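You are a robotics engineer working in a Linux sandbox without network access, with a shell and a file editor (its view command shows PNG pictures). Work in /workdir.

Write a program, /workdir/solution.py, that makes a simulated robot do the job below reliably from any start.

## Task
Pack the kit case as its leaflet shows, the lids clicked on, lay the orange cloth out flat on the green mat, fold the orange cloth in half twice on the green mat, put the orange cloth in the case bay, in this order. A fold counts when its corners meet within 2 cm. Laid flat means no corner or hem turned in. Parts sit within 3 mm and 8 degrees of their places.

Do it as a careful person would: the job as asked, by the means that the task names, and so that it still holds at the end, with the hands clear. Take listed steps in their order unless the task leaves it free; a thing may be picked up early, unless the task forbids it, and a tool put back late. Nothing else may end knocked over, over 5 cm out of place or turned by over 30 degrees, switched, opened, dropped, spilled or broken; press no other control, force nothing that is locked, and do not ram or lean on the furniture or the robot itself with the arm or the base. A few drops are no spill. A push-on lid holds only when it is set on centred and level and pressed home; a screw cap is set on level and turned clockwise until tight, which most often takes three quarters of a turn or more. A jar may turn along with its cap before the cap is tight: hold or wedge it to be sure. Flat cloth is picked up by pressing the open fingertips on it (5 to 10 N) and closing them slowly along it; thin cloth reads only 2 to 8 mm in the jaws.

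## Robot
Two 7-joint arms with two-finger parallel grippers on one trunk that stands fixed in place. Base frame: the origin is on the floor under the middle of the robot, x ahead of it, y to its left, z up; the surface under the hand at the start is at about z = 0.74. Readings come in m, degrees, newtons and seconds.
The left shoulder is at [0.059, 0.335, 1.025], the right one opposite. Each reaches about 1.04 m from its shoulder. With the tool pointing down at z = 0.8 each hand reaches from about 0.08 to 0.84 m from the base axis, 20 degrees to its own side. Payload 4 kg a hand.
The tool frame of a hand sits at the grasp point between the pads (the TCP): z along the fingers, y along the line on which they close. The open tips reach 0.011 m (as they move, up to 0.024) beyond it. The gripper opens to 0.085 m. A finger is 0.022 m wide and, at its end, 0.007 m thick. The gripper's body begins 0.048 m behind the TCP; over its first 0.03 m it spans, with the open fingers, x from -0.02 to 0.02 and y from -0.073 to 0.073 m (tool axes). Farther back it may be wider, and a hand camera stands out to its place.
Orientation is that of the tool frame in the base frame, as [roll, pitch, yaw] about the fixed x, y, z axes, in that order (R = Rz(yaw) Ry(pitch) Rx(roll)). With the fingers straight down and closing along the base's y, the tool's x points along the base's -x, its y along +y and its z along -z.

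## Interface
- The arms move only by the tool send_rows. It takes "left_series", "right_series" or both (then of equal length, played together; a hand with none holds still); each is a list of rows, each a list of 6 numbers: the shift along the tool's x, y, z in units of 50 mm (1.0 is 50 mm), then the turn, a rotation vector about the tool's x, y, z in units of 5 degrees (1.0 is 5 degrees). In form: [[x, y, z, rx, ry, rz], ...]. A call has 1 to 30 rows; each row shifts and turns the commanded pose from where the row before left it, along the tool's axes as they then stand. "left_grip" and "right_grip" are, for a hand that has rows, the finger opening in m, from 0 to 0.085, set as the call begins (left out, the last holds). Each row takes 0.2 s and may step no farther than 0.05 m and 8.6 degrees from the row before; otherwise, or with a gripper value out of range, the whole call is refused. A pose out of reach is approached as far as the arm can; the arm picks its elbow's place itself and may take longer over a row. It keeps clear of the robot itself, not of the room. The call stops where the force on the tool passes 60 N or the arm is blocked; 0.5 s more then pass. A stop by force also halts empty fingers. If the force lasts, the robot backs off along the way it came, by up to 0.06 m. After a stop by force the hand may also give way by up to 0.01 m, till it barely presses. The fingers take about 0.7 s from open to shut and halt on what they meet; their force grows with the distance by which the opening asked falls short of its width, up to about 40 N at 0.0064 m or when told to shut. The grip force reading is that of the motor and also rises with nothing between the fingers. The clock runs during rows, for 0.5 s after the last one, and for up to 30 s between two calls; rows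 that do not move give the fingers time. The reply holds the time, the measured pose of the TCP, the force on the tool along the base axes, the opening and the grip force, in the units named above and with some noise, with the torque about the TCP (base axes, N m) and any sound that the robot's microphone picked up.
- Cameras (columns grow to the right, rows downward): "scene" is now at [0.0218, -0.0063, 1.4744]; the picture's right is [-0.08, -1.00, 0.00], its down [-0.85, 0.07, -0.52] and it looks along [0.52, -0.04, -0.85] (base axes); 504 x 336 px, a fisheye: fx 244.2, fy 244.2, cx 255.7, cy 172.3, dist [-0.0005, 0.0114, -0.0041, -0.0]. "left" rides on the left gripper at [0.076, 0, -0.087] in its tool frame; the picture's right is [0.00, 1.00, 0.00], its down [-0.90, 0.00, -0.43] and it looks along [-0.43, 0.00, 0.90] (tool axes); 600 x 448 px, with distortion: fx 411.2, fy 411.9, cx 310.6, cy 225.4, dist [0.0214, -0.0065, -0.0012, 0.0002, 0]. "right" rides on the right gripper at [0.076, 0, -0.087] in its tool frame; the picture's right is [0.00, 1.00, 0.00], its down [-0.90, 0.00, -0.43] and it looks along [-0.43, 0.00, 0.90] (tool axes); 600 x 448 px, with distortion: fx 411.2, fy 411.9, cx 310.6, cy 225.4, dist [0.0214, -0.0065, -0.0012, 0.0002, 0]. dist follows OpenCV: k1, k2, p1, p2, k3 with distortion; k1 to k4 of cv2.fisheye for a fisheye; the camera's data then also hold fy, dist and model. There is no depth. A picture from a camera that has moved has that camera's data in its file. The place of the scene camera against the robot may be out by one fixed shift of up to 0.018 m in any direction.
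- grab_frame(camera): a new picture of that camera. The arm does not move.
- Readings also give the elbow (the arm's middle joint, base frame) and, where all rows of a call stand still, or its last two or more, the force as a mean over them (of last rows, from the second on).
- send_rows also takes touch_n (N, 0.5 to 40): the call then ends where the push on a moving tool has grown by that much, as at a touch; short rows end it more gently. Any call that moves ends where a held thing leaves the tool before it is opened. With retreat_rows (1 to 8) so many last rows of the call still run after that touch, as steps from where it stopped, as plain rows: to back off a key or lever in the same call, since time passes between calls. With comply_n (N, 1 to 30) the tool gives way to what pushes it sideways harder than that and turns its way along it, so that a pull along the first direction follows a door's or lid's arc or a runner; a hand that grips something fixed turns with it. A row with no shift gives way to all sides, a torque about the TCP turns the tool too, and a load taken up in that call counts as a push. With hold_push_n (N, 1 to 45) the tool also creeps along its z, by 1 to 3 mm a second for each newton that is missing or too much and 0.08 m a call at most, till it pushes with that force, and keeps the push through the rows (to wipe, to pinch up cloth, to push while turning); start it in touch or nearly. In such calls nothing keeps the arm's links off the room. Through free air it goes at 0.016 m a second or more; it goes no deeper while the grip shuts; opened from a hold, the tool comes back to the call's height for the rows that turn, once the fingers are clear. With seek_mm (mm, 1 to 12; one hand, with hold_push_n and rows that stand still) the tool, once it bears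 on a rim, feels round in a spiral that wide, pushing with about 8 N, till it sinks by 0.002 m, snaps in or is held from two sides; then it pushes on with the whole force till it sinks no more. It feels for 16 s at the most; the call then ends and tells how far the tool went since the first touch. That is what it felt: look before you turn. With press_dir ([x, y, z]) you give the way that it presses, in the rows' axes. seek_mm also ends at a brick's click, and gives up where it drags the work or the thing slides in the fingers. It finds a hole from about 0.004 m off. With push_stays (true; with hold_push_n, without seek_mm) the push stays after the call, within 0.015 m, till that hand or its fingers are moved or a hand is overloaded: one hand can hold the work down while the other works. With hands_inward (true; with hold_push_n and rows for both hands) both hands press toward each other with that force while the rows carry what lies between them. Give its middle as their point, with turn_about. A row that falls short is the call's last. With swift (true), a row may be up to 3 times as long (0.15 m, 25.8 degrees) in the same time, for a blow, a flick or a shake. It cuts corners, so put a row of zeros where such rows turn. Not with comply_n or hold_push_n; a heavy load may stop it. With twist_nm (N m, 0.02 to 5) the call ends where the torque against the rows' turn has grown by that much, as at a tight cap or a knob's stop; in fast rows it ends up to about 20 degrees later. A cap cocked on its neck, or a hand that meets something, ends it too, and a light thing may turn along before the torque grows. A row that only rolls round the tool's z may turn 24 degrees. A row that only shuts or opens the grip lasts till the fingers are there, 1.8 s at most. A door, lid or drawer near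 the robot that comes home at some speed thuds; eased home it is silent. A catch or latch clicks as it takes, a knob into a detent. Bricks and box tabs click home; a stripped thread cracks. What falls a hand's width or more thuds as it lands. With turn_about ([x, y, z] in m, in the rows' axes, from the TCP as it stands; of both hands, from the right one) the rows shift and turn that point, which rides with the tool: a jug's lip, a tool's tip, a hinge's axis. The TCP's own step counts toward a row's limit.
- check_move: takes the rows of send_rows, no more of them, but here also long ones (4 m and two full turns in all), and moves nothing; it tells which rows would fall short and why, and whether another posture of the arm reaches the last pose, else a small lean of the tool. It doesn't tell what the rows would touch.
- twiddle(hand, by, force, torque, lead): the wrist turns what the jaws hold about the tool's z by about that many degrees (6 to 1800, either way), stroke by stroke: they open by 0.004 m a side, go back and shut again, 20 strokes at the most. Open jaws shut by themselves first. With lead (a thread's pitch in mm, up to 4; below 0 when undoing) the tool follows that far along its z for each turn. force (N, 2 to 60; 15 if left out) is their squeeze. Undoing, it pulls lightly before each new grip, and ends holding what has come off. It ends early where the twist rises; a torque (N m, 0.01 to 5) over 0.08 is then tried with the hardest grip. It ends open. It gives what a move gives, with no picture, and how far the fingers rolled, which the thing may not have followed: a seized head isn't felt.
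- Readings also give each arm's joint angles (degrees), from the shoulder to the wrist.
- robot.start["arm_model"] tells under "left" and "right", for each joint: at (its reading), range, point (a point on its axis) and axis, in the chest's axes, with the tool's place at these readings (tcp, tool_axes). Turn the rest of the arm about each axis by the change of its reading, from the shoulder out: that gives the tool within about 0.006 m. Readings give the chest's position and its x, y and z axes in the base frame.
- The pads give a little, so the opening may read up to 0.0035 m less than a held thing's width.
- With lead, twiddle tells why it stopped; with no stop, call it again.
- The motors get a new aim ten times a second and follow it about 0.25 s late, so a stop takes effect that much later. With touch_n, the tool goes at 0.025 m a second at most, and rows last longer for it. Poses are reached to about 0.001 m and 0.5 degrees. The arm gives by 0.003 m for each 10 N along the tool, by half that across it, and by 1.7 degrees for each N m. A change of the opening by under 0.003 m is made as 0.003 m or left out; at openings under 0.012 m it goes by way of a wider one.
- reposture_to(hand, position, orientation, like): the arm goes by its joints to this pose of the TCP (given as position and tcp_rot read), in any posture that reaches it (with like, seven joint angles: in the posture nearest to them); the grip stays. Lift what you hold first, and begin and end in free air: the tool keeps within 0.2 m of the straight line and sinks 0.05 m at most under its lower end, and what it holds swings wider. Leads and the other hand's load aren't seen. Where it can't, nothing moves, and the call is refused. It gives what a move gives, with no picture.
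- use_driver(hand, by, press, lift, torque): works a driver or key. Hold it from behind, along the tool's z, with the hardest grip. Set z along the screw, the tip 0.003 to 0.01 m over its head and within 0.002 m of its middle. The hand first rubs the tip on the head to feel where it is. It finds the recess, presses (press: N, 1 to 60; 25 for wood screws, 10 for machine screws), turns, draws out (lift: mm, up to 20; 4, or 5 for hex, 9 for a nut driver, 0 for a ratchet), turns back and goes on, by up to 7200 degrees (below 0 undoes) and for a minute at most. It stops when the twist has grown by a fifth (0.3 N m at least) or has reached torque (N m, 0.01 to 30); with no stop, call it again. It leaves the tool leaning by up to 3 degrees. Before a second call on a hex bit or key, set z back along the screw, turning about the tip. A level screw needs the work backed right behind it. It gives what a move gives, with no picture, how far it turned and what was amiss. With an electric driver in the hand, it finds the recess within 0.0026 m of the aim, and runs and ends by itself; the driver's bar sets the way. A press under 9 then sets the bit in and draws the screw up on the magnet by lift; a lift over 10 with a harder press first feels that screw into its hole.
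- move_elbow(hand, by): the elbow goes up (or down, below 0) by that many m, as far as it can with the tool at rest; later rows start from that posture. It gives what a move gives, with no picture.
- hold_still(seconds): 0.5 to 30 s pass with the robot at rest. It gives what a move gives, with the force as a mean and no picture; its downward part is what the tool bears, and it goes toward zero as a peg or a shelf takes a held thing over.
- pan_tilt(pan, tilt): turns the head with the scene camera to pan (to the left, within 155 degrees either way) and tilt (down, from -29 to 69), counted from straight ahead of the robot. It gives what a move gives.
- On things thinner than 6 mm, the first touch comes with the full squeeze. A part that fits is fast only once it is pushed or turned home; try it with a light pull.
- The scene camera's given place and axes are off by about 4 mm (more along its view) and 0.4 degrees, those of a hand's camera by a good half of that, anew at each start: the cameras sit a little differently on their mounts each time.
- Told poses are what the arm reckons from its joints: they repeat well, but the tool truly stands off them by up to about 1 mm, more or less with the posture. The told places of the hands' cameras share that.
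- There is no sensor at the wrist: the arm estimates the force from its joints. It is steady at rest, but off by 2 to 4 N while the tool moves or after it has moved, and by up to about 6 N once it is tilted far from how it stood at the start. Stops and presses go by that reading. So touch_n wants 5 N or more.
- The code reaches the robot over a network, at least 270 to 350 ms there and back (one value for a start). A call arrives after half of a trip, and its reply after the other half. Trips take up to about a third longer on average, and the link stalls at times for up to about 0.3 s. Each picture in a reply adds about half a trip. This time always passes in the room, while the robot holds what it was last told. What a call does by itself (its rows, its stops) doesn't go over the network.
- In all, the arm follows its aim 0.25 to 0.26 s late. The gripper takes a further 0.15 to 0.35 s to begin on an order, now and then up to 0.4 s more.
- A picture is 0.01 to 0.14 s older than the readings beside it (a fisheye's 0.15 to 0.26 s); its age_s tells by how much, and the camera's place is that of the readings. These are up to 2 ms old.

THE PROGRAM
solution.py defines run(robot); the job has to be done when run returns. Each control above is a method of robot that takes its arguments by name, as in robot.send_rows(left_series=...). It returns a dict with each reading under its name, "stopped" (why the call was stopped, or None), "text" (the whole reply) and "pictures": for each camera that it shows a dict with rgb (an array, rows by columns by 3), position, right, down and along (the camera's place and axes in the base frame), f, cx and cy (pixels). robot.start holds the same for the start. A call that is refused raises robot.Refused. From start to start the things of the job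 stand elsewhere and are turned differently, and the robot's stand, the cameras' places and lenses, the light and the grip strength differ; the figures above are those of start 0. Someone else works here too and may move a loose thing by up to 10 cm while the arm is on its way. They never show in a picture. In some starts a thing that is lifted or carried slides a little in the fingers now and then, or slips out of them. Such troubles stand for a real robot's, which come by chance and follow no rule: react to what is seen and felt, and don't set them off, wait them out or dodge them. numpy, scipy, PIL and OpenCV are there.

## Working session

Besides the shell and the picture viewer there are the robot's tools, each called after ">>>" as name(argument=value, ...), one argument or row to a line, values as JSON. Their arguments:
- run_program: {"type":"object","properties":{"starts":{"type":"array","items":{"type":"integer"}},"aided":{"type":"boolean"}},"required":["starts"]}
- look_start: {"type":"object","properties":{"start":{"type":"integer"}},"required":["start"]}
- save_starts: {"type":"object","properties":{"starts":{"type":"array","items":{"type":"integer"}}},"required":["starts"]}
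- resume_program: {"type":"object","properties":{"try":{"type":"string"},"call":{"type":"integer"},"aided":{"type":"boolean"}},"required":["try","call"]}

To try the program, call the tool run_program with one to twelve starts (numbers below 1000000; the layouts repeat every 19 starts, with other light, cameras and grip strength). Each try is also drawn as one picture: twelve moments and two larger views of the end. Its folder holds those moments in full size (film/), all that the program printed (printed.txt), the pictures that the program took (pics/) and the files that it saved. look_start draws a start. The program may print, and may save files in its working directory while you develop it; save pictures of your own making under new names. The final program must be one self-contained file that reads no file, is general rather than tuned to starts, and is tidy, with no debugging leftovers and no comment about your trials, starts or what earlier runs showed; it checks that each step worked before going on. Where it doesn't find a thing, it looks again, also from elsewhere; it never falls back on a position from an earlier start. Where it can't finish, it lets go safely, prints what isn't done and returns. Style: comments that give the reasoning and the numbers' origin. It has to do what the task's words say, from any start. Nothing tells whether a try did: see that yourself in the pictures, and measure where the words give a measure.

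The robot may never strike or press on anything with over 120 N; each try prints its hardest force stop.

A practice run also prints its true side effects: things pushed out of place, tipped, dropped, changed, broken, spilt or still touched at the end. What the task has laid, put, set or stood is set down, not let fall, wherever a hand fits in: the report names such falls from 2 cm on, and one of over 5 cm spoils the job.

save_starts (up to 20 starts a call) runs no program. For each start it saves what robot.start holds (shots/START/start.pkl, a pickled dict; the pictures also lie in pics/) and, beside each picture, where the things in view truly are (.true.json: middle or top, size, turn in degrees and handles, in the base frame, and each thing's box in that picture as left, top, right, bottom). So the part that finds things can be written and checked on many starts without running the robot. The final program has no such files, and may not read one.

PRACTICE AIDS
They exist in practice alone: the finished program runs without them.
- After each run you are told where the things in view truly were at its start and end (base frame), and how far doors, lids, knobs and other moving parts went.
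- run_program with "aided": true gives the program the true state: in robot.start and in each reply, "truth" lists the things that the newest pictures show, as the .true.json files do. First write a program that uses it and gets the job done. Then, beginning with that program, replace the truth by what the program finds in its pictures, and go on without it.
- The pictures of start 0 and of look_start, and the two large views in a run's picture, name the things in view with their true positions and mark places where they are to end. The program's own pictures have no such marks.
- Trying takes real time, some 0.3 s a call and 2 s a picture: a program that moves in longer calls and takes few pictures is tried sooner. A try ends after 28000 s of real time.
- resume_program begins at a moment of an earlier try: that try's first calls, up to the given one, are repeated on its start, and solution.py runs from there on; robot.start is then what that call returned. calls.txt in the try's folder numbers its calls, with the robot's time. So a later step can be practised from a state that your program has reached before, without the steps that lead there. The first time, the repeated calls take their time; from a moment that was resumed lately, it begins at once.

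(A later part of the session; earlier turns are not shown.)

```bash
cd /workdir; cat src/40_cloth.py
```

```text
# ---------------------------------------------------------------------------------- handling the cloth

JAWS = 0.046                                # less cloth between the pads may be too stiff to buckle up
BITE = 0.040                                # from a corner to the pinch; nearer, its tip would stay curled
PRESS = 9                                   # newtons on the cloth while the jaws close
FIRM = 22                                   # the same on two layers: friction has to buckle the lower too
GIVE = 0.0006                               # metres that the hand must rise to shed a newton of that push
# What the jaws read on a ridge of so many layers.  A bare hem reads less, a ridge that is jammed
# crosswise reads more.
RIDGE = {1: (0.0014, 0.02), 2: (0.0029, 0.007), 4: (0.0027, 0.02)}
PLOUGH = 0.034
INSET = 0.016                               # hem to the middle of a finger, which is 22 mm wide
NARROW = CLOTH[0] / 4 - 0.020               # half the spacing of the hands on the folded cloth
# size: of the cloth after the fold.  hang: the length of each half.  half, tilt: of the pair of
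# hands.  aside: how far toward the case it is laid.
Fold = namedtuple('Fold', 'size hang half tilt aside')
FOLDS = [Fold(vec(CLOTH[1], CLOTH[0] / 2), CLOTH[0] / 2, CLOTH[1] / 2 - INSET, 0, 0.03),
         Fold(CLOTH / 2, CLOTH[1] / 2, NARROW, 6, 0.07)]
CAMERAS_OUT = {'left': 270, 'right': -270}  # hands side by side, jaws closing along x
CAMERAS_AHEAD = {'left': 180, 'right': -180}    # jaws closing along the line between the hands


class Cloth:
    """Spreads, folds and stows the cloth.  All three use one move: pinch it at two points, let it
    hang from them so that its own weight straightens it, and lay it down trailing behind them.
    """

    def __init__(self, arms, eyes, mat, kit):
        self.arms, self.eyes, self.mat, self.kit = arms, eyes, mat, kit
        self.edge = mat[0] - MAT[0] / 2 - 0.015         # the bench ends just before the mat
        self.plan = Plan((self.edge, mat[1] - 0.32), mat + vec(0.30, 0.32), 0.001)
        self.missed = []                                # corners that could not be pinched
        self.folds = 0
        self.doubts = 0                                 # grips on the folded cloth given up in a row
        self.off_mat = False
        self.start_afresh()

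    @property
    def case(self):
        return self.kit.case

    def start_afresh(self, draped=()):
        """Forget what was tried.  Sides and corners are noted by their inward bearings."""
        self.draped, self.last_gain, self.best_area = list(draped), 0, 0

    # ---- looking

    def outline(self, views, plan):
        return Outline(views, [view.colour('cloth') * ~self.case.covers(view) for view in views], plan)

    def look(self):
        """From over the mat, and from further places while some or all of the cloth is out of view."""
        self.arms.rise(HANDS, 0.82)
        self.arms.move({'left': self.arms.rest('left'), 'right': self.eyes.above('right', self.mat)},
                       dict.fromkeys(HANDS, WIDE), speed=0.24, settle=1)
        self.arms.keep_posture('left')
        views, outline = [self.eyes.look('right')], None
        for shift in ((-0.12, -0.12), (-0.12, 0.12), (0.08, 0)):
            place = self.mat + shift
            with contextlib.suppress(Trouble):
                outline = self.outline(views, self.plan)
                hidden = outline.points[outline.cut_off & (outline.points[:, 0] > self.edge + 0.005)]
                if not len(hidden):
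                    break
                place = np.clip(hidden[len(hidden) // 2], self.mat - 0.12, self.mat + 0.12)
            views.append(self.eyes.overhead('right', place))
        return outline or self.outline(views, self.plan)

    def on_mat(self, sheet):
        corners = sheet.xy + turned(rectangle(sheet.size), sheet.yaw)
        return (abs(corners - self.mat) < MAT / 2).all()

    @staticmethod
    def neat(sheet, size):
        """Halves that miss each other by 2 cm add 1 cm to the size, and the outline reads 2 mm large."""
        return sheet.flaw < 0.015 and abs(sheet.size - 0.002 - size).max() < 0.008

    # ---- moves

    def press_on(self, spots, opening, force=PRESS, clear=0.02):
        self.arms.move({hand: shifted(p, z=clear) for hand, p in spots.items()},
                       dict.fromkeys(spots, opening), speed=0.12)
        for hand, p in spots.items():
            self.arms.go(hand, shifted(p, z=-0.01), speed=0.025, touch_n=5)
        self.keep_pressing(spots, force)

    def keep_pressing(self, hands, force=PRESS):
        self.arms.play({hand: [self.arms.pose(hand)] * 3 for hand in hands}, hold_push_n=force)

    def lift_and_shut(self, hands, height, speed):
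        self.arms.move({hand: shifted(self.arms.pose(hand), z=height) for hand in hands},
                       dict.fromkeys(hands, 0), speed=speed)

    def holds(self, hands, layers=1):
        return all(RIDGE[layers][0] < self.arms.width(hand) < RIDGE[layers][1] for hand in hands)

    def check_hold(self, hands):
        if not self.holds(hands):
            raise Trouble('the cloth is not in the jaws')

    def squeeze(self, hands, force, layers):
        """Shut on a ridge of two layers, rising till the fingers no longer drag on the bench.

        Whether both layers are in it.  The reading leaves some doubt, so a third grip is trusted.
        """
        self.lift_and_shut(hands, GIVE * force + 0.005, 0.015)
        self.arms.hold(dict.fromkeys(hands, 0), 2)
        say('GRIP', [self.arms.width(hand) for hand in hands])
        good = self.holds(hands, layers if self.doubts < 2 else 1)
        self.doubts = 0 if good else self.doubts + 1
        return good

    def pinch(self, spots, layers=1):
        """Press on the cloth and close along it.  The slow closing leaves the grip loose, so the
        last of it is a plain one.  A bad pinch is opened under pressure, which smooths it out.
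        """
        arms, force = self.arms, PRESS if layers == 1 else FIRM
        self.press_on(spots, JAWS, force)
        arms.hold(dict.fromkeys(spots, 0.009), 2, hold_push_n=force)
        if layers == 1:
            arms.hold(dict.fromkeys(spots, 0), 2)
            say('GRIP', [arms.width(hand) for hand in spots])
        if not (self.holds(spots) if layers == 1 else self.squeeze(spots, force, layers)):
            self.keep_pressing(spots)
            arms.hold(dict.fromkeys(spots, JAWS + 0.004), 3, hold_push_n=PRESS)
            raise Trouble('the pinch did not take the cloth rightly')
        self.lift_and_shut(spots, 0.015, 0.05)
        self.check_hold(spots)

    def come_over(self, at, opening):
        """To 6 cm over a pair of spots.  at(z, wider) gives it; the hands come in wide apart."""
        self.arms.move({hand: reachable(hand, p) for hand, p in at(0.89, 0.035).items()},
                       dict.fromkeys(HANDS, opening), speed=0.24)
        line = unit((at(TABLE, 0)['left'] - at(TABLE, 0)['right'])[:2])
        spots = {hand: reachable(hand, p, line if opening else None) for hand, p in at(TABLE, 0).items()}
        self.arms.move({hand: reachable(hand, shifted(p, z=0.06)) for hand, p in spots.items()})
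        return spots

    def let_go(self, hands=HANDS):
        arms = self.arms
        arms.hold({hand: np.clip(arms.width(hand), 0.03, WIDE) for hand in hands}, 2)
        arms.move({hand: reachable(hand, shifted(arms.pose(hand), (0.01, 0), 0.075)) for hand in hands}, speed=0.1)

    @staticmethod
    def pair(xy, z, half, across=90, tilt=0, yaws=CAMERAS_OUT):
        """The hands at the ends of a level bar that points from the right one to the left one.

        They turn with the bar, and tilt away from each other to make room for their wrists.
        """
        way = heading(across)
        return {hand: pose(xy + SIDE[hand] * half * way, z, yaws[hand] + across - 90, -SIDE[hand] * lean * way)
                for hand, lean in zip(HANDS, np.broadcast_to(tilt, 2))}

    @staticmethod
    def room_tilt(half):
        """The tilt that keeps two grippers apart, however they are turned."""
        return np.interp(half, [0.05, 0.07], [18, 10])

    def carry(self, *stops, speed=0.15, settle=0, **options):
        """Through these pairs of poses.  The bar turns about its middle, so it keeps its length."""
        def as_bar(pair):
            left, right = pair['left'], pair['right']
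            span = left[:2] - right[:2]
            return vec(*(left + right)[:2] / 2, 90 + wrap(bearing(span) - 90), norm(span) / 2, *left[2:], *right[2:])

        def as_pair(bar):
            end = bar[3] * heading(bar[2])
            return {'left': reachable('left', vec(*bar[:2] + end, *bar[4:8])),
                    'right': reachable('right', vec(*bar[:2] - end, *bar[8:]))}

        path = [{hand: self.arms.pose(hand) for hand in HANDS}]
        for first, last in itertools.pairwise(map(as_bar, path + list(stops))):
            fine = [as_pair(first + share * (last - first)) for share in np.linspace(0, 1, 7)]
            count = max(sum(rows_between(a[hand], b[hand], speed) for a, b in itertools.pairwise(fine))
                        for hand in HANDS)
            path += [as_pair(first + share * (last - first))
                     for share in np.linspace(0, 1, max(int(np.ceil(count)), 1) + 1)[1:]]
        path = path[1:] + path[-1:] * settle
        return self.arms.play({hand: [pair[hand] for pair in path] for hand in HANDS}, **options)

    def draw_over_edge(self, y, half, hang, end, tilt, yaws=CAMERAS_OUT, back=0):
        """Hang the cloth before the bench and draw it up over the edge, which strokes it flat.

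        The fingers may point back by so many degrees.  Gives the pair of poses at x past the edge.
        """
        def at(x, z, half=half):
            pair = self.pair(vec(self.edge + x, y), z, half, 90, tilt, yaws)
            return {hand: reachable(hand, p - vec(0, 0, 0, 0, back, 0), vec(1, 0) if back else None)
                    for hand, p in pair.items()}

        self.check_hold(HANDS)
        self.carry(at(-0.04, TABLE + hang + 0.015))
        self.carry(at(-0.04, min(TABLE + hang / 3 + 0.015, 0.85)), at(0.035, 0.778), speed=0.14)
        self.carry(at(end - 0.015, 0.765), speed=0.12)
        return at

    def slide(self, outline, xy, across, stops):
        """Press on the cloth at two points of the line through xy, and slide xy through the stops.

        Shut fingertips grip the cloth better than the mat does, so it goes along with them.  A stop
        is a place and the line's bearing there.  On the way the fingers part a little, against ripples.
        """
        offset, half = outline.chord(xy, across)
        half = np.clip(half, 0.06, 0.105)
        tilt = np.interp(half, [0.06, 0.10], [15, 0])

        def at(xy, across, z, wider):
            return self.pair(xy + offset * heading(across), z, half + wider, across, tilt, CAMERAS_AHEAD)

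        self.press_on(self.come_over(functools.partial(at, xy, across), 0), 0)
        for count, stop in enumerate(stops, 1):
            self.carry(at(*stop, TABLE, 0.003 * count), speed=0.07, settle=1, hold_push_n=PRESS)
        self.arms.rise(HANDS, 0.82, speed=0.1)

    # ---- spreading

    @staticmethod
    def grip_on(hand, corner, depth):
        """Where to pinch a corner: best along its bisector.  Both fingers have to touch, so the hand
        can lean only about the line on which they close; it is turned where that would not reach.
        """
        def grip(turn):
            yaw = 180 * SIDE[hand] + wrap(CAMERAS_OUT[hand] + corner.inward + turn - 180)
            p = pose(corner.xy + depth * heading(corner.inward), TABLE, yaw)
            if yaw_room(hand, p) < 20:
                p[3] -= 180 * np.sign(p[3] - 180 * SIDE[hand])
            return reachable(hand, p, along=heading(p[3]))

        return min(map(grip, (0, 30, -30, 60, -60, 90)), key=lambda p: max(norm(p[4:]), 15))

    def choose_corners(self, outline, laid):
        """The two points most likely to be the ends of one side, one for each hand."""
        corners = [corner for corner in outline.corners() if self.case.distance(corner.xy) > 0.03]
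        if len(corners) < 2:
            raise Trouble('the cloth shows no two corners')
        if laid:
            # What hung lowest came over the edge last, and the lowest point is always a corner.
            corners.sort(key=lambda corner: corner.xy[0])
            corners[0] = corners[0]._replace(score=0.5 + corners[0].score / 2)

        @functools.cache
        def promise(hand, index):
            corner = corners[index]
            misses = sum(norm(corner.xy - place) < 0.025 for place in self.missed)
            lean = norm(reachable(hand, pose(corner.xy, TABLE, 0))[4:])
            return corner.score * 0.4 ** misses / (1 + (lean / 22) ** 4)

        def worth(indices):
            left, right = (corners[index] for index in indices)
            line = outline.between(left, right)
            length, run, notch = line[-1, 0], len(line) * 0.001, line[:, 1].max()
            across = wrap(bearing(left.xy - right.xy) - 75)
            # The hands need room, and neither arm can reach over the other.
            value = promise('left', indices[0]) * promise('right', indices[1])
            value /= (1 + (across / 80) ** 8) * (1 + (0.105 / length) ** 12)
            if length > 0.93 * run and any(-0.04 < length - side < 0.01 for side in CLOTH):
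                return 2 * value
            # A long way round passes another corner, and at a notch two different hems cross.
            return value / (1 + (run / 0.28) ** 4) / (1 + (notch / 0.05) ** 2)

        best = max(itertools.permutations(range(len(corners)), 2), key=worth)
        say('PAIR', [(corners[i].xy.round(3), round(corners[i].inward), round(corners[i].score, 2)) for i in best], round(worth(best), 2))
        return {hand: corners[index] for hand, index in zip(HANDS, best)}

    def take_corner(self, hand, corner):
        """Look at the corner from close by, since each pinch draws the cloth along."""
        for depth in (BITE, BITE + 0.008):
            self.arms.rise([hand], TABLE + 0.075)
            view = self.eyes.look_from(hand, shifted(self.grip_on(hand, corner, depth), z=0.085), JAWS)
            near = self.outline([view], Plan(corner.xy - 0.09, corner.xy + 0.09, 0.0005))
            # A corner half hidden by a finger is not made out; then the nearest hem will do.
            hem = corner._replace(xy=near.points[np.argmin(norm(near.points - corner.xy))], score=0.08)
            found = max([hem, *near.corners()],
                        key=lambda found: found.score / (1 + (norm(found.xy - corner.xy) / 0.025) ** 2))
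            if norm(found.xy - corner.xy) > 0.07:
                break
            corner = found
            say('CORNER', hand, corner.xy.round(4), round(corner.inward), round(corner.score, 2))
            with contextlib.suppress(Trouble):
                return self.pinch({hand: self.grip_on(hand, corner, depth)})
            self.let_go([hand])
        self.missed.append(corner.xy)
        raise Trouble(f'the {hand} hand did not get its corner')

    def spread(self, corners):
        """Take two corners, pull the hem between them taut and lay the cloth from the edge on."""
        arms = self.arms

        def span():
            return arms.pose('left')[:2] - arms.pose('right')[:2]

        self.take_corner('right', corners['right'])
        here = arms.pose('right')
        toward = corners['left'].xy - here[:2]
        # To make room the hand leans away; a step aside would drag the other corner along.
        lean = np.interp(norm(toward), [0.13, 0.28], [38, 0]) * unit(unit(toward) + vec(0, 0.5))
        arms.go('right', reachable('right', pose(here[:2], here[2], here[3], lean)))
        self.take_corner('left', corners['left'])
        self.missed = []
        turn = wrap(90 - bearing(span()))
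        yaws = {hand: SIDE[hand] * np.clip(SIDE[hand] * (arms.pose(hand)[3] + turn), 60, 275) for hand in HANDS}
        middle, half = vec(self.edge + 0.12, self.mat[1]), norm(span()) / 2

        def aloft(half):
            return self.pair(middle, TABLE + CLOTH[0] + 0.015, half, 90, self.room_tilt(half) + 3, yaws)

        self.carry({hand: shifted(arms.pose(hand), z=0.07) for hand in HANDS},
                   aloft(max(half - 0.003, 0.05)), settle=1)
        self.check_hold(HANDS)
        self.carry(aloft(norm(CLOTH) / 2 - 0.012), speed=0.015, touch_n=5)
        half = norm(span()) / 2 - 0.001
        say('SPAN', round(2 * half, 3), [arms.width(hand) for hand in HANDS], [round(y) for y in yaws.values()])
        # The wider it is held, the less of it hangs: the long side, down to 21 cm from a diagonal.
        end = 0.02 + np.interp(2 * half, [CLOTH[1], norm(CLOTH)], [CLOTH[0], 0.24])
        at = self.draw_over_edge(middle[1], half, CLOTH[0], end, self.room_tilt(half), yaws)
        # Let go under tension, it would jump.
        self.carry(at(end, TABLE + 0.008, 0.98 * half), speed=0.1, settle=1)
        self.let_go()
        self.start_afresh([0])

    def note_turn(self, angle):
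        self.draped = [wrap(inward + angle) for inward in self.draped]

    def turn(self, outline, angle):
        """Turn the cloth about its middle and bring that to the mat's."""
        self.slide(outline, outline.middle, 90 - angle / 2, [(self.mat - vec(0.03, 0), 90 + angle / 2)])
        self.note_turn(angle)

    def drape(self, outline, inward):
        """Push the near part over the bench's edge and draw it back, pinned down all the while.

        Hanging, whatever was turned in falls open, and the edge strokes it flat on the way back.
        """
        rear = ((outline.points - outline.middle) @ heading(inward)).max()
        back = self.edge + 0.045 + CLOTH[0] - 0.55 * rear
        self.draped.append(inward)
        self.slide(outline, outline.middle + 0.45 * rear * heading(inward), inward + 90,
                   [(vec(x, self.mat[1]), 90) for x in (self.edge + 0.03, back)])
        self.note_turn(-inward)

    def flatten(self, outline, sheet):
        """Take the next step toward a flat cloth.  False if none is needed."""
        def count(noted, flaw, within=45):
            return sum(abs(wrap(flaw.inward - inward)) < within for inward in noted)

        share = outline.area / CLOTH.prod()
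        if share > self.best_area + 0.02:
            self.best_area, self.last_gain = share, max(len(self.draped) - 1, 0)
        sides, corners = outline.flaws(sheet)
        say('FLAWS', [(round(f.inward), round(f.missing * 1000)) for f in sides + corners], np.round(self.draped), self.last_gain)
        # A blunt corner may be turned in.  If it stays so after a drape, it is only puckered.
        unproven = [corner.inward for corner in corners
                    if corner.missing > 0.007 and not count(self.draped, corner, 70) or corner.missing > 0.014]
        sides = [side for side in sides if (side.missing > 0.008 or count(unproven, side, 70))
                 and not count(self.draped[self.last_gain:], side)]
        if share > 0.54 and sides:
            inward = min(sides, key=lambda side: abs(side.inward) + 200 * count(self.draped, side)).inward
            if abs(inward) < 30:
                self.drape(outline, inward)
            else:
                self.turn(outline, -inward if abs(inward) < 110 else -90 * np.sign(inward))
        elif sheet.flaw > 0.02 or (sheet.size < CLOTH - 0.010).any():
            self.spread(self.choose_corners(outline, bool(self.draped)))
        elif abs(sheet.yaw) > 20 or not self.on_mat(sheet):
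            self.turn(outline, -sheet.yaw)
        else:
            return False
        return True

    # ---- folding

    def topple(self, sweep=0.04, rise=0.004):
        """Open, and sweep the standing ridge over with the rear fingers."""
        arms = self.arms
        arms.hold(dict.fromkeys(HANDS, 0.025), 2)
        arms.move({hand: reachable(hand, shifted(arms.pose(hand), (sweep, 0), rise), vec(1, 0)) for hand in HANDS},
                  speed=0.04)
        arms.rise(HANDS, 0.82)

    def fold(self, outline, sheet):
        """Lifted by its middle the cloth hangs in two equal halves, and is laid down so.

        The lower half goes the longer way round the bend at the fingertips and comes short by
        that.  Fingers that point back along the cloth make the bend, and so the loss, smaller.
        """
        step = FOLDS[self.folds]
        xy, across = outline.halving_line(sheet, sheet.yaw)
        self.pinch(self.come_over(lambda z, wider: self.pair(xy, z, step.half + wider, across, step.tilt), JAWS),
                   self.folds + 1)
        self.folds += 1
        self.carry(self.pair(xy, TABLE + step.hang + 0.03, step.half, across, step.tilt))
        end = step.hang + 0.03
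        at = self.draw_over_edge(self.mat[1] + step.aside, step.half, step.hang, end, step.tilt, back=35)
        self.carry(at(end, 0.755), speed=0.08, settle=1)
        self.topple()

    # ---- stowing

    def take_folded(self, sheet):
        """Take all four layers by the far edge, which is the fold.

        A pinch from both sides would lift the top layers only.  So the near fingers pin the pile
        down and stay, while the far ones plough under its edge: the hands follow the closing.
        """
        arms, across = self.arms, 90 + wrap(sheet.yaw - 90, 180)
        bite = PLOUGH + 0.005 * self.doubts
        way, opening = heading(across - 90), bite + 0.006
        xy = sheet.xy + way * (sheet.size[1] / 2 - bite + opening / 2)

        def at(z, wider):
            return {hand: p - vec(0, 0, 0, 0, *2 * way)
                    for hand, p in self.pair(xy, z, NARROW + wider, across, 6).items()}

        self.press_on(self.come_over(at, opening), opening)
        for width in np.linspace(opening, 0, 6)[1:]:
            arms.play({hand: [shifted(arms.pose(hand), -way * opening / 10)] for hand in HANDS},
                      dict.fromkeys(HANDS, width))
        if not self.squeeze(HANDS, PRESS, 4):
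            self.topple(bite, 0.012)
            raise Trouble('the fingers did not get under all layers')
        self.carry(self.pair(xy - way * opening / 2, 0.90, NARROW, across, 6))
        return bite

    def stow(self, sheet):
        """Draw the folded cloth in over the lids.  Only its hem brushes them, which sets it trailing."""
        def at(x, z):
            return self.pair(self.case.at(vec(x, 0.003)), z, NARROW, 90 + self.case.yaw, 6)

        self.arms.park(['right'])
        self.kit.find_case()
        bite = self.take_folded(sheet)
        self.off_mat = True
        self.carry(at(-0.145, 0.90))
        self.check_hold(HANDS)
        self.carry(at(-0.135, 0.862), at(-0.085, 0.858), at(-0.05, 0.835), at(-0.02, 0.81), speed=0.1)
        self.carry(at(0.015, 0.78), at(BAY_MIDDLE[0] + CLOTH[1] / 4 - bite, 0.757), speed=0.06, settle=1)
        self.topple(0.025, 0.012)
        self.arms.park(['right'])

    def by_the_case(self):
        """The outline of the cloth on the case, whose wood has its hue but only half its saturation."""
        self.arms.park(['right'])
        view = self.eyes.overhead('left', self.case.xy, WIDE)
        mask = cv2.morphologyEx(view.colour('cloth') * (view.saturation > 0.6), cv2.MORPH_OPEN, np.ones((5, 5)))
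        return Outline([view], [mask], Plan(self.case.xy - 0.3, self.case.xy + 0.25, 0.001), TABLE + 0.015)

    def stowed(self, outline):
        sheet = outline.sheet()
        say('BAY', sheet.size.round(4), round(sheet.flaw, 4), (abs(self.case.local(outline.points) - BAY_MIDDLE) - BAY / 2).max(0).round(4))
        return ((abs(self.case.local(outline.points) - BAY_MIDDLE) < BAY / 2 + 0.003).all()
                and self.neat(sheet, CLOTH / 2))

    def fetch(self, outline):
        """Bring it back to the mat, by a spot that is well inside it and 5 cm clear of the woodwork."""
        xy = outline.plan.xy
        free = (abs(self.case.local(xy) - BAY_MIDDLE) < BAY / 2 - 0.05).all(-1) | (self.case.distance(xy) > 0.05)
        spot, depth = outline.plan.best(free * cv2.distanceTransform(outline.mask, cv2.DIST_L2, 3))
        if not depth:
            raise Trouble('the cloth lies where the fingers do not fit')
        grip = reachable('left', pose(spot, TABLE, 270 + self.case.yaw), heading(self.case.yaw + 90))
        self.arms.go('left', shifted(grip, z=0.1), JAWS)
        self.pinch({'left': grip})
        self.put_down()

    def put_down(self):
        """Whatever hangs in a hand is laid on the mat before the fingers open."""
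        arms = self.arms
        holding = [hand for hand in HANDS if 0.0005 < arms.width(hand) < 0.015]
        if any(arms.pose(hand)[2] > 0.785 or self.case.distance(arms.pose(hand)[:2]) < 0.1 for hand in holding):
            half = np.clip(norm(arms.pose('left')[:2] - arms.pose('right')[:2]) / 2,
                           0.05, 0.2 if len(holding) == 2 else 0.08)
            yaws, tilt = {hand: arms.pose(hand)[3] for hand in HANDS}, self.room_tilt(half)
            arms.rise(HANDS, 1.05)
            self.carry(self.pair(self.mat - vec(0.12, 0), 1.05, half, 90, tilt, yaws),
                       self.pair(self.mat + vec(0.10, 0), 0.76, half, 90, tilt, yaws))
        self.let_go()

    # ---- all of it

    def step(self):
        """Look, and do what comes after what is seen; a step that failed is thereby repeated.

        True once the cloth lies in the bay.
        """
        if self.off_mat:
            self.off_mat = False
            outline = self.by_the_case()
            if self.folds == 2 and self.stowed(outline):
                return True
            if self.case.distance(outline.middle) < 0.1:
                say('STEP', 'fetch')
                self.fetch(outline)
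        self.off_mat = True
        outline = self.look()
        self.off_mat = False
        sheet = outline.sheet()
        say('SHEET', round(outline.area / CLOTH.prod(), 3), sheet.xy.round(4), round(sheet.yaw, 1), sheet.size.round(4), round(sheet.flaw, 4))
        if self.folds and not (self.on_mat(sheet) and self.neat(sheet, FOLDS[self.folds - 1].size)):
            say('STEP', 'redo')
            self.folds = self.doubts = 0
            self.start_afresh([0])
        if self.folds == 2:
            self.stow(sheet)
        elif self.folds and abs(sheet.yaw) > 20:
            # Clockwise, which brings the loose corners to the hand that stands upright over the bay.
            self.turn(outline, -(sheet.yaw % 180) if abs(sheet.yaw) > 70 else -sheet.yaw)
        elif self.folds or not self.flatten(outline, sheet):
            self.fold(outline, sheet)
        return False

    def finish(self):
        """A round takes some 15 steps, so there is room for doing it all over twice."""
        for _ in range(50):
            try:
                if self.step():
                    return
            except Trouble as trouble:
                say('TROUBLE', trouble)
                self.put_down()
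        raise Trouble('the cloth does not come right')
```

```bash
cd /workdir; cat runs/062_start87/log.txt; cat src/10_motion.py; cat dev/mk.py
```

```text
TRUTH red parts pot [0.657, 0.335, 0.767] tilt 0 yaw 59.0
TRUTH yellow parts pot [0.657, 0.275, 0.767] tilt 0 yaw -160.0
TRUTH blue parts pot [0.657, 0.215, 0.767] tilt 0 yaw -168.0
TRUTH dark pusher [0.657, 0.159, 0.774] tilt 0 yaw 12.0
TRUTH red pot lid [0.657, 0.335, 0.79] tilt 0 yaw -170.0
TRUTH yellow pot lid [0.657, 0.275, 0.79] tilt 0 yaw 75.0
TRUTH blue pot lid [0.657, 0.215, 0.79] tilt 0 yaw -108.0
1 l 0.4003 0.3999 1.0005 180 0 0 F 1.0 0.6 0.6 w 0.0851 0.1 q -10 7 0 103 0 69 11 t 553.2 2  
1 r 0.6632 -0.1143 1.0598 -180 25 -0 F -0.8 -1.6 -1.0 w 0.0851 0.0 q 32 28 12 68 3 61 -23 t 553.2 2  
2 pic right 309_right [[0.484, -0.243, 0.741], [0.484, 0.006, 0.741], [0.834, 0.012, 0.744], [0.836, -0.24, 0.741]] 0.99 0.75
SHEET 1.005 [ 0.6578 -0.1141] 0.2 [0.354  0.2551] 0.0078
TRUTH kit case [0.745, 0.251, 0.755] tilt 0 yaw -90.0
3 l 0.6562 0.0311 0.8880 270 -0 -0 F -1.4 -0.6 0.1 w 0.0465 0.1 q 30 57 12 37 -10 85 -112 t 558.1 7  
3 r 0.6594 -0.2609 0.8903 -270 0 -0 F 0.6 -0.4 0.7 w 0.0465 0.0 q 18 47 27 62 -20 74 -84 t 558.1 7  
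4 l 0.6577 -0.0031 0.8009 270 -0 -0 F 1.8 -0.2 0.1 w 0.0465 0.1 q 32 64 12 39 -11 76 -114 t 559.9 9  
4 r 0.6578 -0.2251 0.8001 -270 -0 0 F 0.6 -1.4 0.5 w 0.0465 0.0 q 21 53 25 67 -23 64 -84 t 559.9 9  
5 l 0.6574 -0.0029 0.7598 270 0 -0 F 0.3 -1.1 -0.2 w 0.0465 0.0 q 32 66 11 42 -11 71 -114 t 561.3 11  
5 r 0.6580 -0.2252 0.7600 -270 -0 0 F -0.2 0.6 -1.3 w 0.0465 0.0 q 21 56 24 69 -24 59 -84 t 561.3 11  
6 l 0.6582 -0.0029 0.7394 270 -0 -0 F -0.3 -0.9 1.0 w 0.0465 0.2 q 32 67 11 42 -11 70 -114 t 563.5 13 {'touch_n': 5} ["stopped in row 6 (left hand): the force on the tool changed by as much as was asked; the commanded pose now lies on the row's line, as far along as the tool got"]
7 r 0.6582 -0.2247 0.7382 -270 -0 0 F -0.1 -0.5 -1.5 w 0.0465 0.2 q 21 58 24 69 -24 57 -83 t 565.8 17 {'touch_n': 5} ["stopped in row 7 (right hand): the force on the tool changed by as much as was asked; the commanded pose now lies on the row's line, as far along as the tool got"]
8 l 0.6588 -0.0036 0.7391 270 0 -0 F -0.7 0.6 9.7 w 0.0469 1.3 q 32 68 11 42 -11 69 -114 t 567.4 21 {'hold_push_n': 9} 
8 r 0.6591 -0.2246 0.7376 -270 -0 0 F -2.6 -1.1 10.3 w 0.0473 3.6 q 21 58 24 69 -24 57 -83 t 567.4 21 {'hold_push_n': 9} 
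9 l 0.6598 -0.0048 0.7419 270 0 -0 F -2.0 -2.1 9.5 w 0.0077 1.7 q 32 68 11 42 -11 70 -114 t 570.5 29 {'hold_push_n': 9} 
9 r 0.6592 -0.2242 0.7405 -270 0 0 F -1.8 -0.4 9.2 w 0.0088 4.4 q 21 58 24 69 -24 57 -84 t 570.5 29 {'hold_push_n': 9} 
10 l 0.6604 -0.0045 0.7417 270 1 -0 F 0.7 -1.3 7.3 w 0.0024 26.0 q 32 67 11 43 -11 69 -114 t 576.6 48  
10 r 0.6592 -0.2242 0.7405 -270 0 0 F -1.7 -0.3 9.3 w 0.0088 4.3 q 21 58 24 69 -24 57 -84 t 576.6 48  
11 l 0.6604 -0.0045 0.7417 270 1 -0 F 0.8 -1.3 7.3 w 0.0024 26.5 q 32 67 11 43 -11 69 -114 t 577.9 52  
11 r 0.6592 -0.2242 0.7405 -270 0 0 F -1.7 -0.3 9.2 w 0.0088 3.8 q 21 58 24 69 -24 57 -84 t 577.9 52  
12 l 0.6604 -0.0045 0.7417 270 1 -0 F 0.6 -1.1 7.3 w 0.0024 26.2 q 32 67 11 43 -11 69 -114 t 579.2 56  
12 r 0.6592 -0.2242 0.7405 -270 0 0 F -1.7 -0.4 9.3 w 0.0088 3.7 q 21 58 24 69 -24 57 -84 t 579.2 56  
13 l 0.6604 -0.0045 0.7417 270 1 -0 F 0.7 -1.2 7.2 w 0.0024 26.3 q 32 67 11 43 -11 69 -114 t 580.4 59  
13 r 0.6592 -0.2242 0.7405 -270 0 0 F -1.7 -0.2 9.1 w 0.0088 4.1 q 21 58 24 69 -24 57 -84 t 580.4 59  
GRIP [0.0024, 0.0088]
14 l 0.6580 -0.0030 0.7504 270 0 -0 F -0.1 -0.7 0.2 w 0.0024 25.5 q 32 66 11 43 -11 70 -114 t 582.0 67  ['stopped in row 2 (right hand): the held thing left the tool; the commanded pose is now the measured one']
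14 r 0.6576 -0.2250 0.7488 -270 -0 -0 F 0.9 -0.4 -0.2 w 0.0021 25.4 q 21 57 24 69 -24 58 -84 t 582.0 67  
# ---------------------------------------------------------------------------------- motion
# A pose is (x, y, z, yaw, lean x, lean y).  x, y, z is the end of the shut fingers.  The hand
# camera stands out toward yaw + 180 and the jaws close along yaw + 90.  The lean tips the
# fingers from straight down toward that horizontal direction, by its length in degrees.

TIP = 0.024                                 # the shut fingertips beyond the TCP
WRIST = 0.3335                              # fingertips to wrist centre, from the arm model
ARM = 0.26, 0.715                           # shoulder to wrist: the elbow allows 0.23 to 0.735
SHOULDER = {hand: vec(0.059, 0.335 * SIDE[hand], 1.025) for hand in HANDS}
FINGERS_DOWN = np.diag([-1.0, 1.0, -1.0])
WIDE = 0.085
ROW_TIME = 0.2
ELBOW_UP = [0, 15, 0, 90, 0, 70, 0]         # the posture with every roll joint in mid-range


def pose(xy, z, yaw, lean=(0, 0)):
    return vec(xy[0], xy[1], z, yaw, lean[0], lean[1])


def shifted(p, xy=(0, 0), z=0.0):
    return p + vec(xy[0], xy[1], z, 0, 0, 0)


def tool_frame(p):
    """The TCP's place and axes at a pose."""
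    turn = Rotation.from_rotvec([p[5], -p[4], 0], degrees=True) \
        * Rotation.from_euler('z', p[3], degrees=True)
    axes = turn.as_matrix() @ FINGERS_DOWN
    return p[:3] - TIP * axes[:, 2], axes


def stretch_of(hand, p):
    return norm(p[:3] - WRIST * tool_frame(p)[1][:, 2] - SHOULDER[hand])


def reachable(hand, p, along=None):
    """The pose, leant from or to the shoulder (or along a given line) till the arm gets there."""
    p = p.copy()
    away = unit((p[:3] - SHOULDER[hand])[:2])
    if along is not None:
        away = along * np.sign(along @ away)
    for _ in range(100):
        stretch = stretch_of(hand, p)
        if ARM[0] <= stretch <= ARM[1]:
            break
        p[4:] += 0.5 * away * np.sign(stretch - ARM[1])
    return p


def yaw_room(hand, p):
    """Degrees left before the last joint ends, which it does with the camera under the forearm."""
    middle = 180 * SIDE[hand] + bearing(p[:3] - SHOULDER[hand])
    return 170 - abs(p[3] - middle)


def rows_between(a, b, speed):
    """How many rows a move takes at that speed and at 8 degrees a row, just under the limit."""
    step = b - a
    travel = norm(step[:3]) + TIP * np.radians(norm(step[4:]))
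    return max(travel / (speed * ROW_TIME), (abs(step[3]) + norm(step[4:])) / 8)


class Arms:
    """Moves the hands through poses.  Rows are worked out from the pose last read."""

    def __init__(self, robot):
        self.robot = robot
        self.readings = dict(robot.start)
        self.yaw = {hand: 0.0 for hand in HANDS}

    def frame(self, hand):
        turn = Rotation.from_euler('xyz', self.readings[hand + '_tcp_rot'], degrees=True)
        return vec(*self.readings[hand + '_position']), turn.as_matrix()

    def pose(self, hand):
        tcp, axes = self.frame(hand)
        lean = unit(axes[:2, 2]) * np.degrees(np.arccos(np.clip(-axes[2, 2], -1, 1)))
        upright = Rotation.from_rotvec([-lean[1], lean[0], 0], degrees=True).as_matrix() @ axes
        yaw = self.yaw[hand] + wrap(bearing(-upright[:, 0]) - self.yaw[hand])
        return vec(*(tcp + TIP * axes[:, 2]), yaw, *lean)

    def width(self, hand):
        return self.readings[hand + '_grip_width']

    def push(self, hand):
        return vec(*self.readings[hand + '_contact_force'])

    def call(self, control, **arguments):
        try:
            reply = getattr(self.robot, control)(**arguments)
        except self.robot.Refused as refusal:
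            raise Trouble(f'{control} was refused: {refusal}') from refusal
        self.readings.update(reply)
        return reply

    def play(self, paths, grips=None, **options):
        """One row per pose.  Any stop but the touch that was asked for is trouble."""
        series = {}
        for hand, path in paths.items():
            frames = [self.frame(hand)] + [tool_frame(p) for p in path]
            series[hand] = [
                [*(axes.T @ (next_tcp - tcp) / 0.05).round(6).tolist(),
                 *(Rotation.from_matrix(axes.T @ next_axes).as_rotvec(degrees=True) / 5)
                 .round(6).tolist()]
                for (tcp, axes), (next_tcp, next_axes) in zip(frames, frames[1:])]
        opening = {hand + '_grip': float(width) for hand, width in (grips or {}).items()}
        count = len(path)
        for first in range(0, count, 20):       # 20 rows turn less than half way round
            rows = {hand + '_series': series[hand][first:first + 20] for hand in paths}
            reply = self.call('send_rows', **rows, **opening, **options)
            opening = {}
            for hand in paths:
                self.yaw[hand] = self.pose(hand)[3]
            if reply['stopped']:
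                if 'seek_mm' in options or 'as much as was asked' in reply['stopped']:
                    return reply
                raise Trouble(reply['stopped'])
            if 'out of reach' in reply['text']:
                raise Trouble('a hand fell short of its pose')
        return reply

    def move(self, targets, grips=None, speed=0.2, settle=0, **options):
        """Straight to the targets; then so many still rows."""
        starts = {hand: self.pose(hand) for hand in targets}
        count = max(1, *(rows_between(starts[hand], targets[hand], speed) for hand in targets))
        shares = [*np.linspace(0, 1, int(np.ceil(count)) + 1)[1:], *[1] * settle]
        paths = {hand: [starts[hand] + share * (targets[hand] - starts[hand]) for share in shares]
                 for hand in targets}
        return self.play(paths, grips, **options)

    def go(self, hand, target, grip=None, **options):
        return self.move({hand: target}, None if grip is None else {hand: grip}, **options)

    def trace(self, hand, stops, speed):
        """Through these poses without a halt."""
        path = [self.pose(hand)]
        for stop in stops:
            path += list(np.linspace(path[-1], stop, int(rows_between(path[-1], stop, speed)) + 2)[1:])
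        return self.play({hand: path[1:] + path[-1:]})

    def hold(self, grips, rows=1, **options):
        """Set the fingers with the hands standing still.  A gripper may be late to begin, so wait
        till each has come to its opening or squeezes something.
        """
        ways = {hand: np.sign(width - self.width(hand)) for hand, width in grips.items()}
        for order in (grips, None, None, None):
            before = {hand: self.width(hand) for hand in grips}
            self.play({hand: [self.pose(hand)] * rows for hand in grips}, order, **options)
            if all((width - self.width(hand)) * ways[hand] < 0.002
                   or self.readings[hand + '_finger_force'] > (8 if abs(self.width(hand) - before[hand]) < 0.001 else 25)
                   for hand, width in grips.items()):
                break

    def rise(self, hands, z, **options):
        """Straight up to a height, if not there yet."""
        poses = {hand: self.pose(hand) for hand in hands}
        targets = {hand: reachable(hand, shifted(p, z=z - p[2]))
                   for hand, p in poses.items() if p[2] < z - 0.002}
        if targets:
            self.move(targets, **options)

    @staticmethod
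    def rest(hand):
        """Beside the work, high above it and out of the other arm's way."""
        return pose((0.40, 0.40 * SIDE[hand]), 1.0, 180 * SIDE[hand])

    def park(self, hands):
        self.rise(hands, 0.88)
        self.move({hand: self.rest(hand) for hand in hands}, {hand: WIDE for hand in hands})

    def unwind(self, hand):
        """To the resting pose by the joints, which also puts the elbow in its best place."""
        tcp, _ = tool_frame(self.rest(hand))
        self.call('reposture_to', hand=hand, position=tcp.tolist(), orientation=[180, 0, 0],
                  like=ELBOW_UP)
        self.yaw[hand] = 180.0 * SIDE[hand]

    def keep_posture(self, hand):
        """The arm picks its elbow's place itself and may swing it right over.  Call this at rest."""
        if abs(self.readings[hand + '_joint angles'][2]) > 60:
            self.unwind(hand)


# dev/mk.py RUN[,RUN..] ['body'] : solution.py that goes on with the cloth from a moment of one of the RUNs
exec(open('/workdir/dev/t.py').read())
open('/workdir/solution.py','w').write('build failed')
body=sys.argv[2] if len(sys.argv)>2 else 'c.finish()'
body=open(body).read().replace('\n','\n    ') if body.endswith('.py') else body
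cache='/workdir/dev/fixes.json'; F=json.load(open(cache)) if os.path.exists(cache) else {}; D={}
for run_ in sys.argv[1].split(','):
    st=run_.split('start')[1]
    if st not in F: F[st]={h:runfix(run_,h).tolist() for h in HANDS}; json.dump(F,open(cache,'w'))
    D[st]=((layout(int(st))['kit case'][:2]-(.06,.365)).round(4).tolist(),F[st])
src=''.join(open(f).read() for f in sorted(glob.glob('/workdir/src/[0-8]*.py')))+open('/workdir/dev/hook.py').read()+open('/workdir/dev/pre.py').read()
src+=f'''
def run(robot):
    START=_os.getcwd().split('start')[-1]
    mat,fix={D}[START]
    arms,eyes,c=setup(robot,mat)
    for h,f in fix.items(): eyes.fix[h]=vec(*f)
    {body}
'''
compile(src,'s','exec'); open('/workdir/solution.py','w').write(src); print('built',list(D))
```

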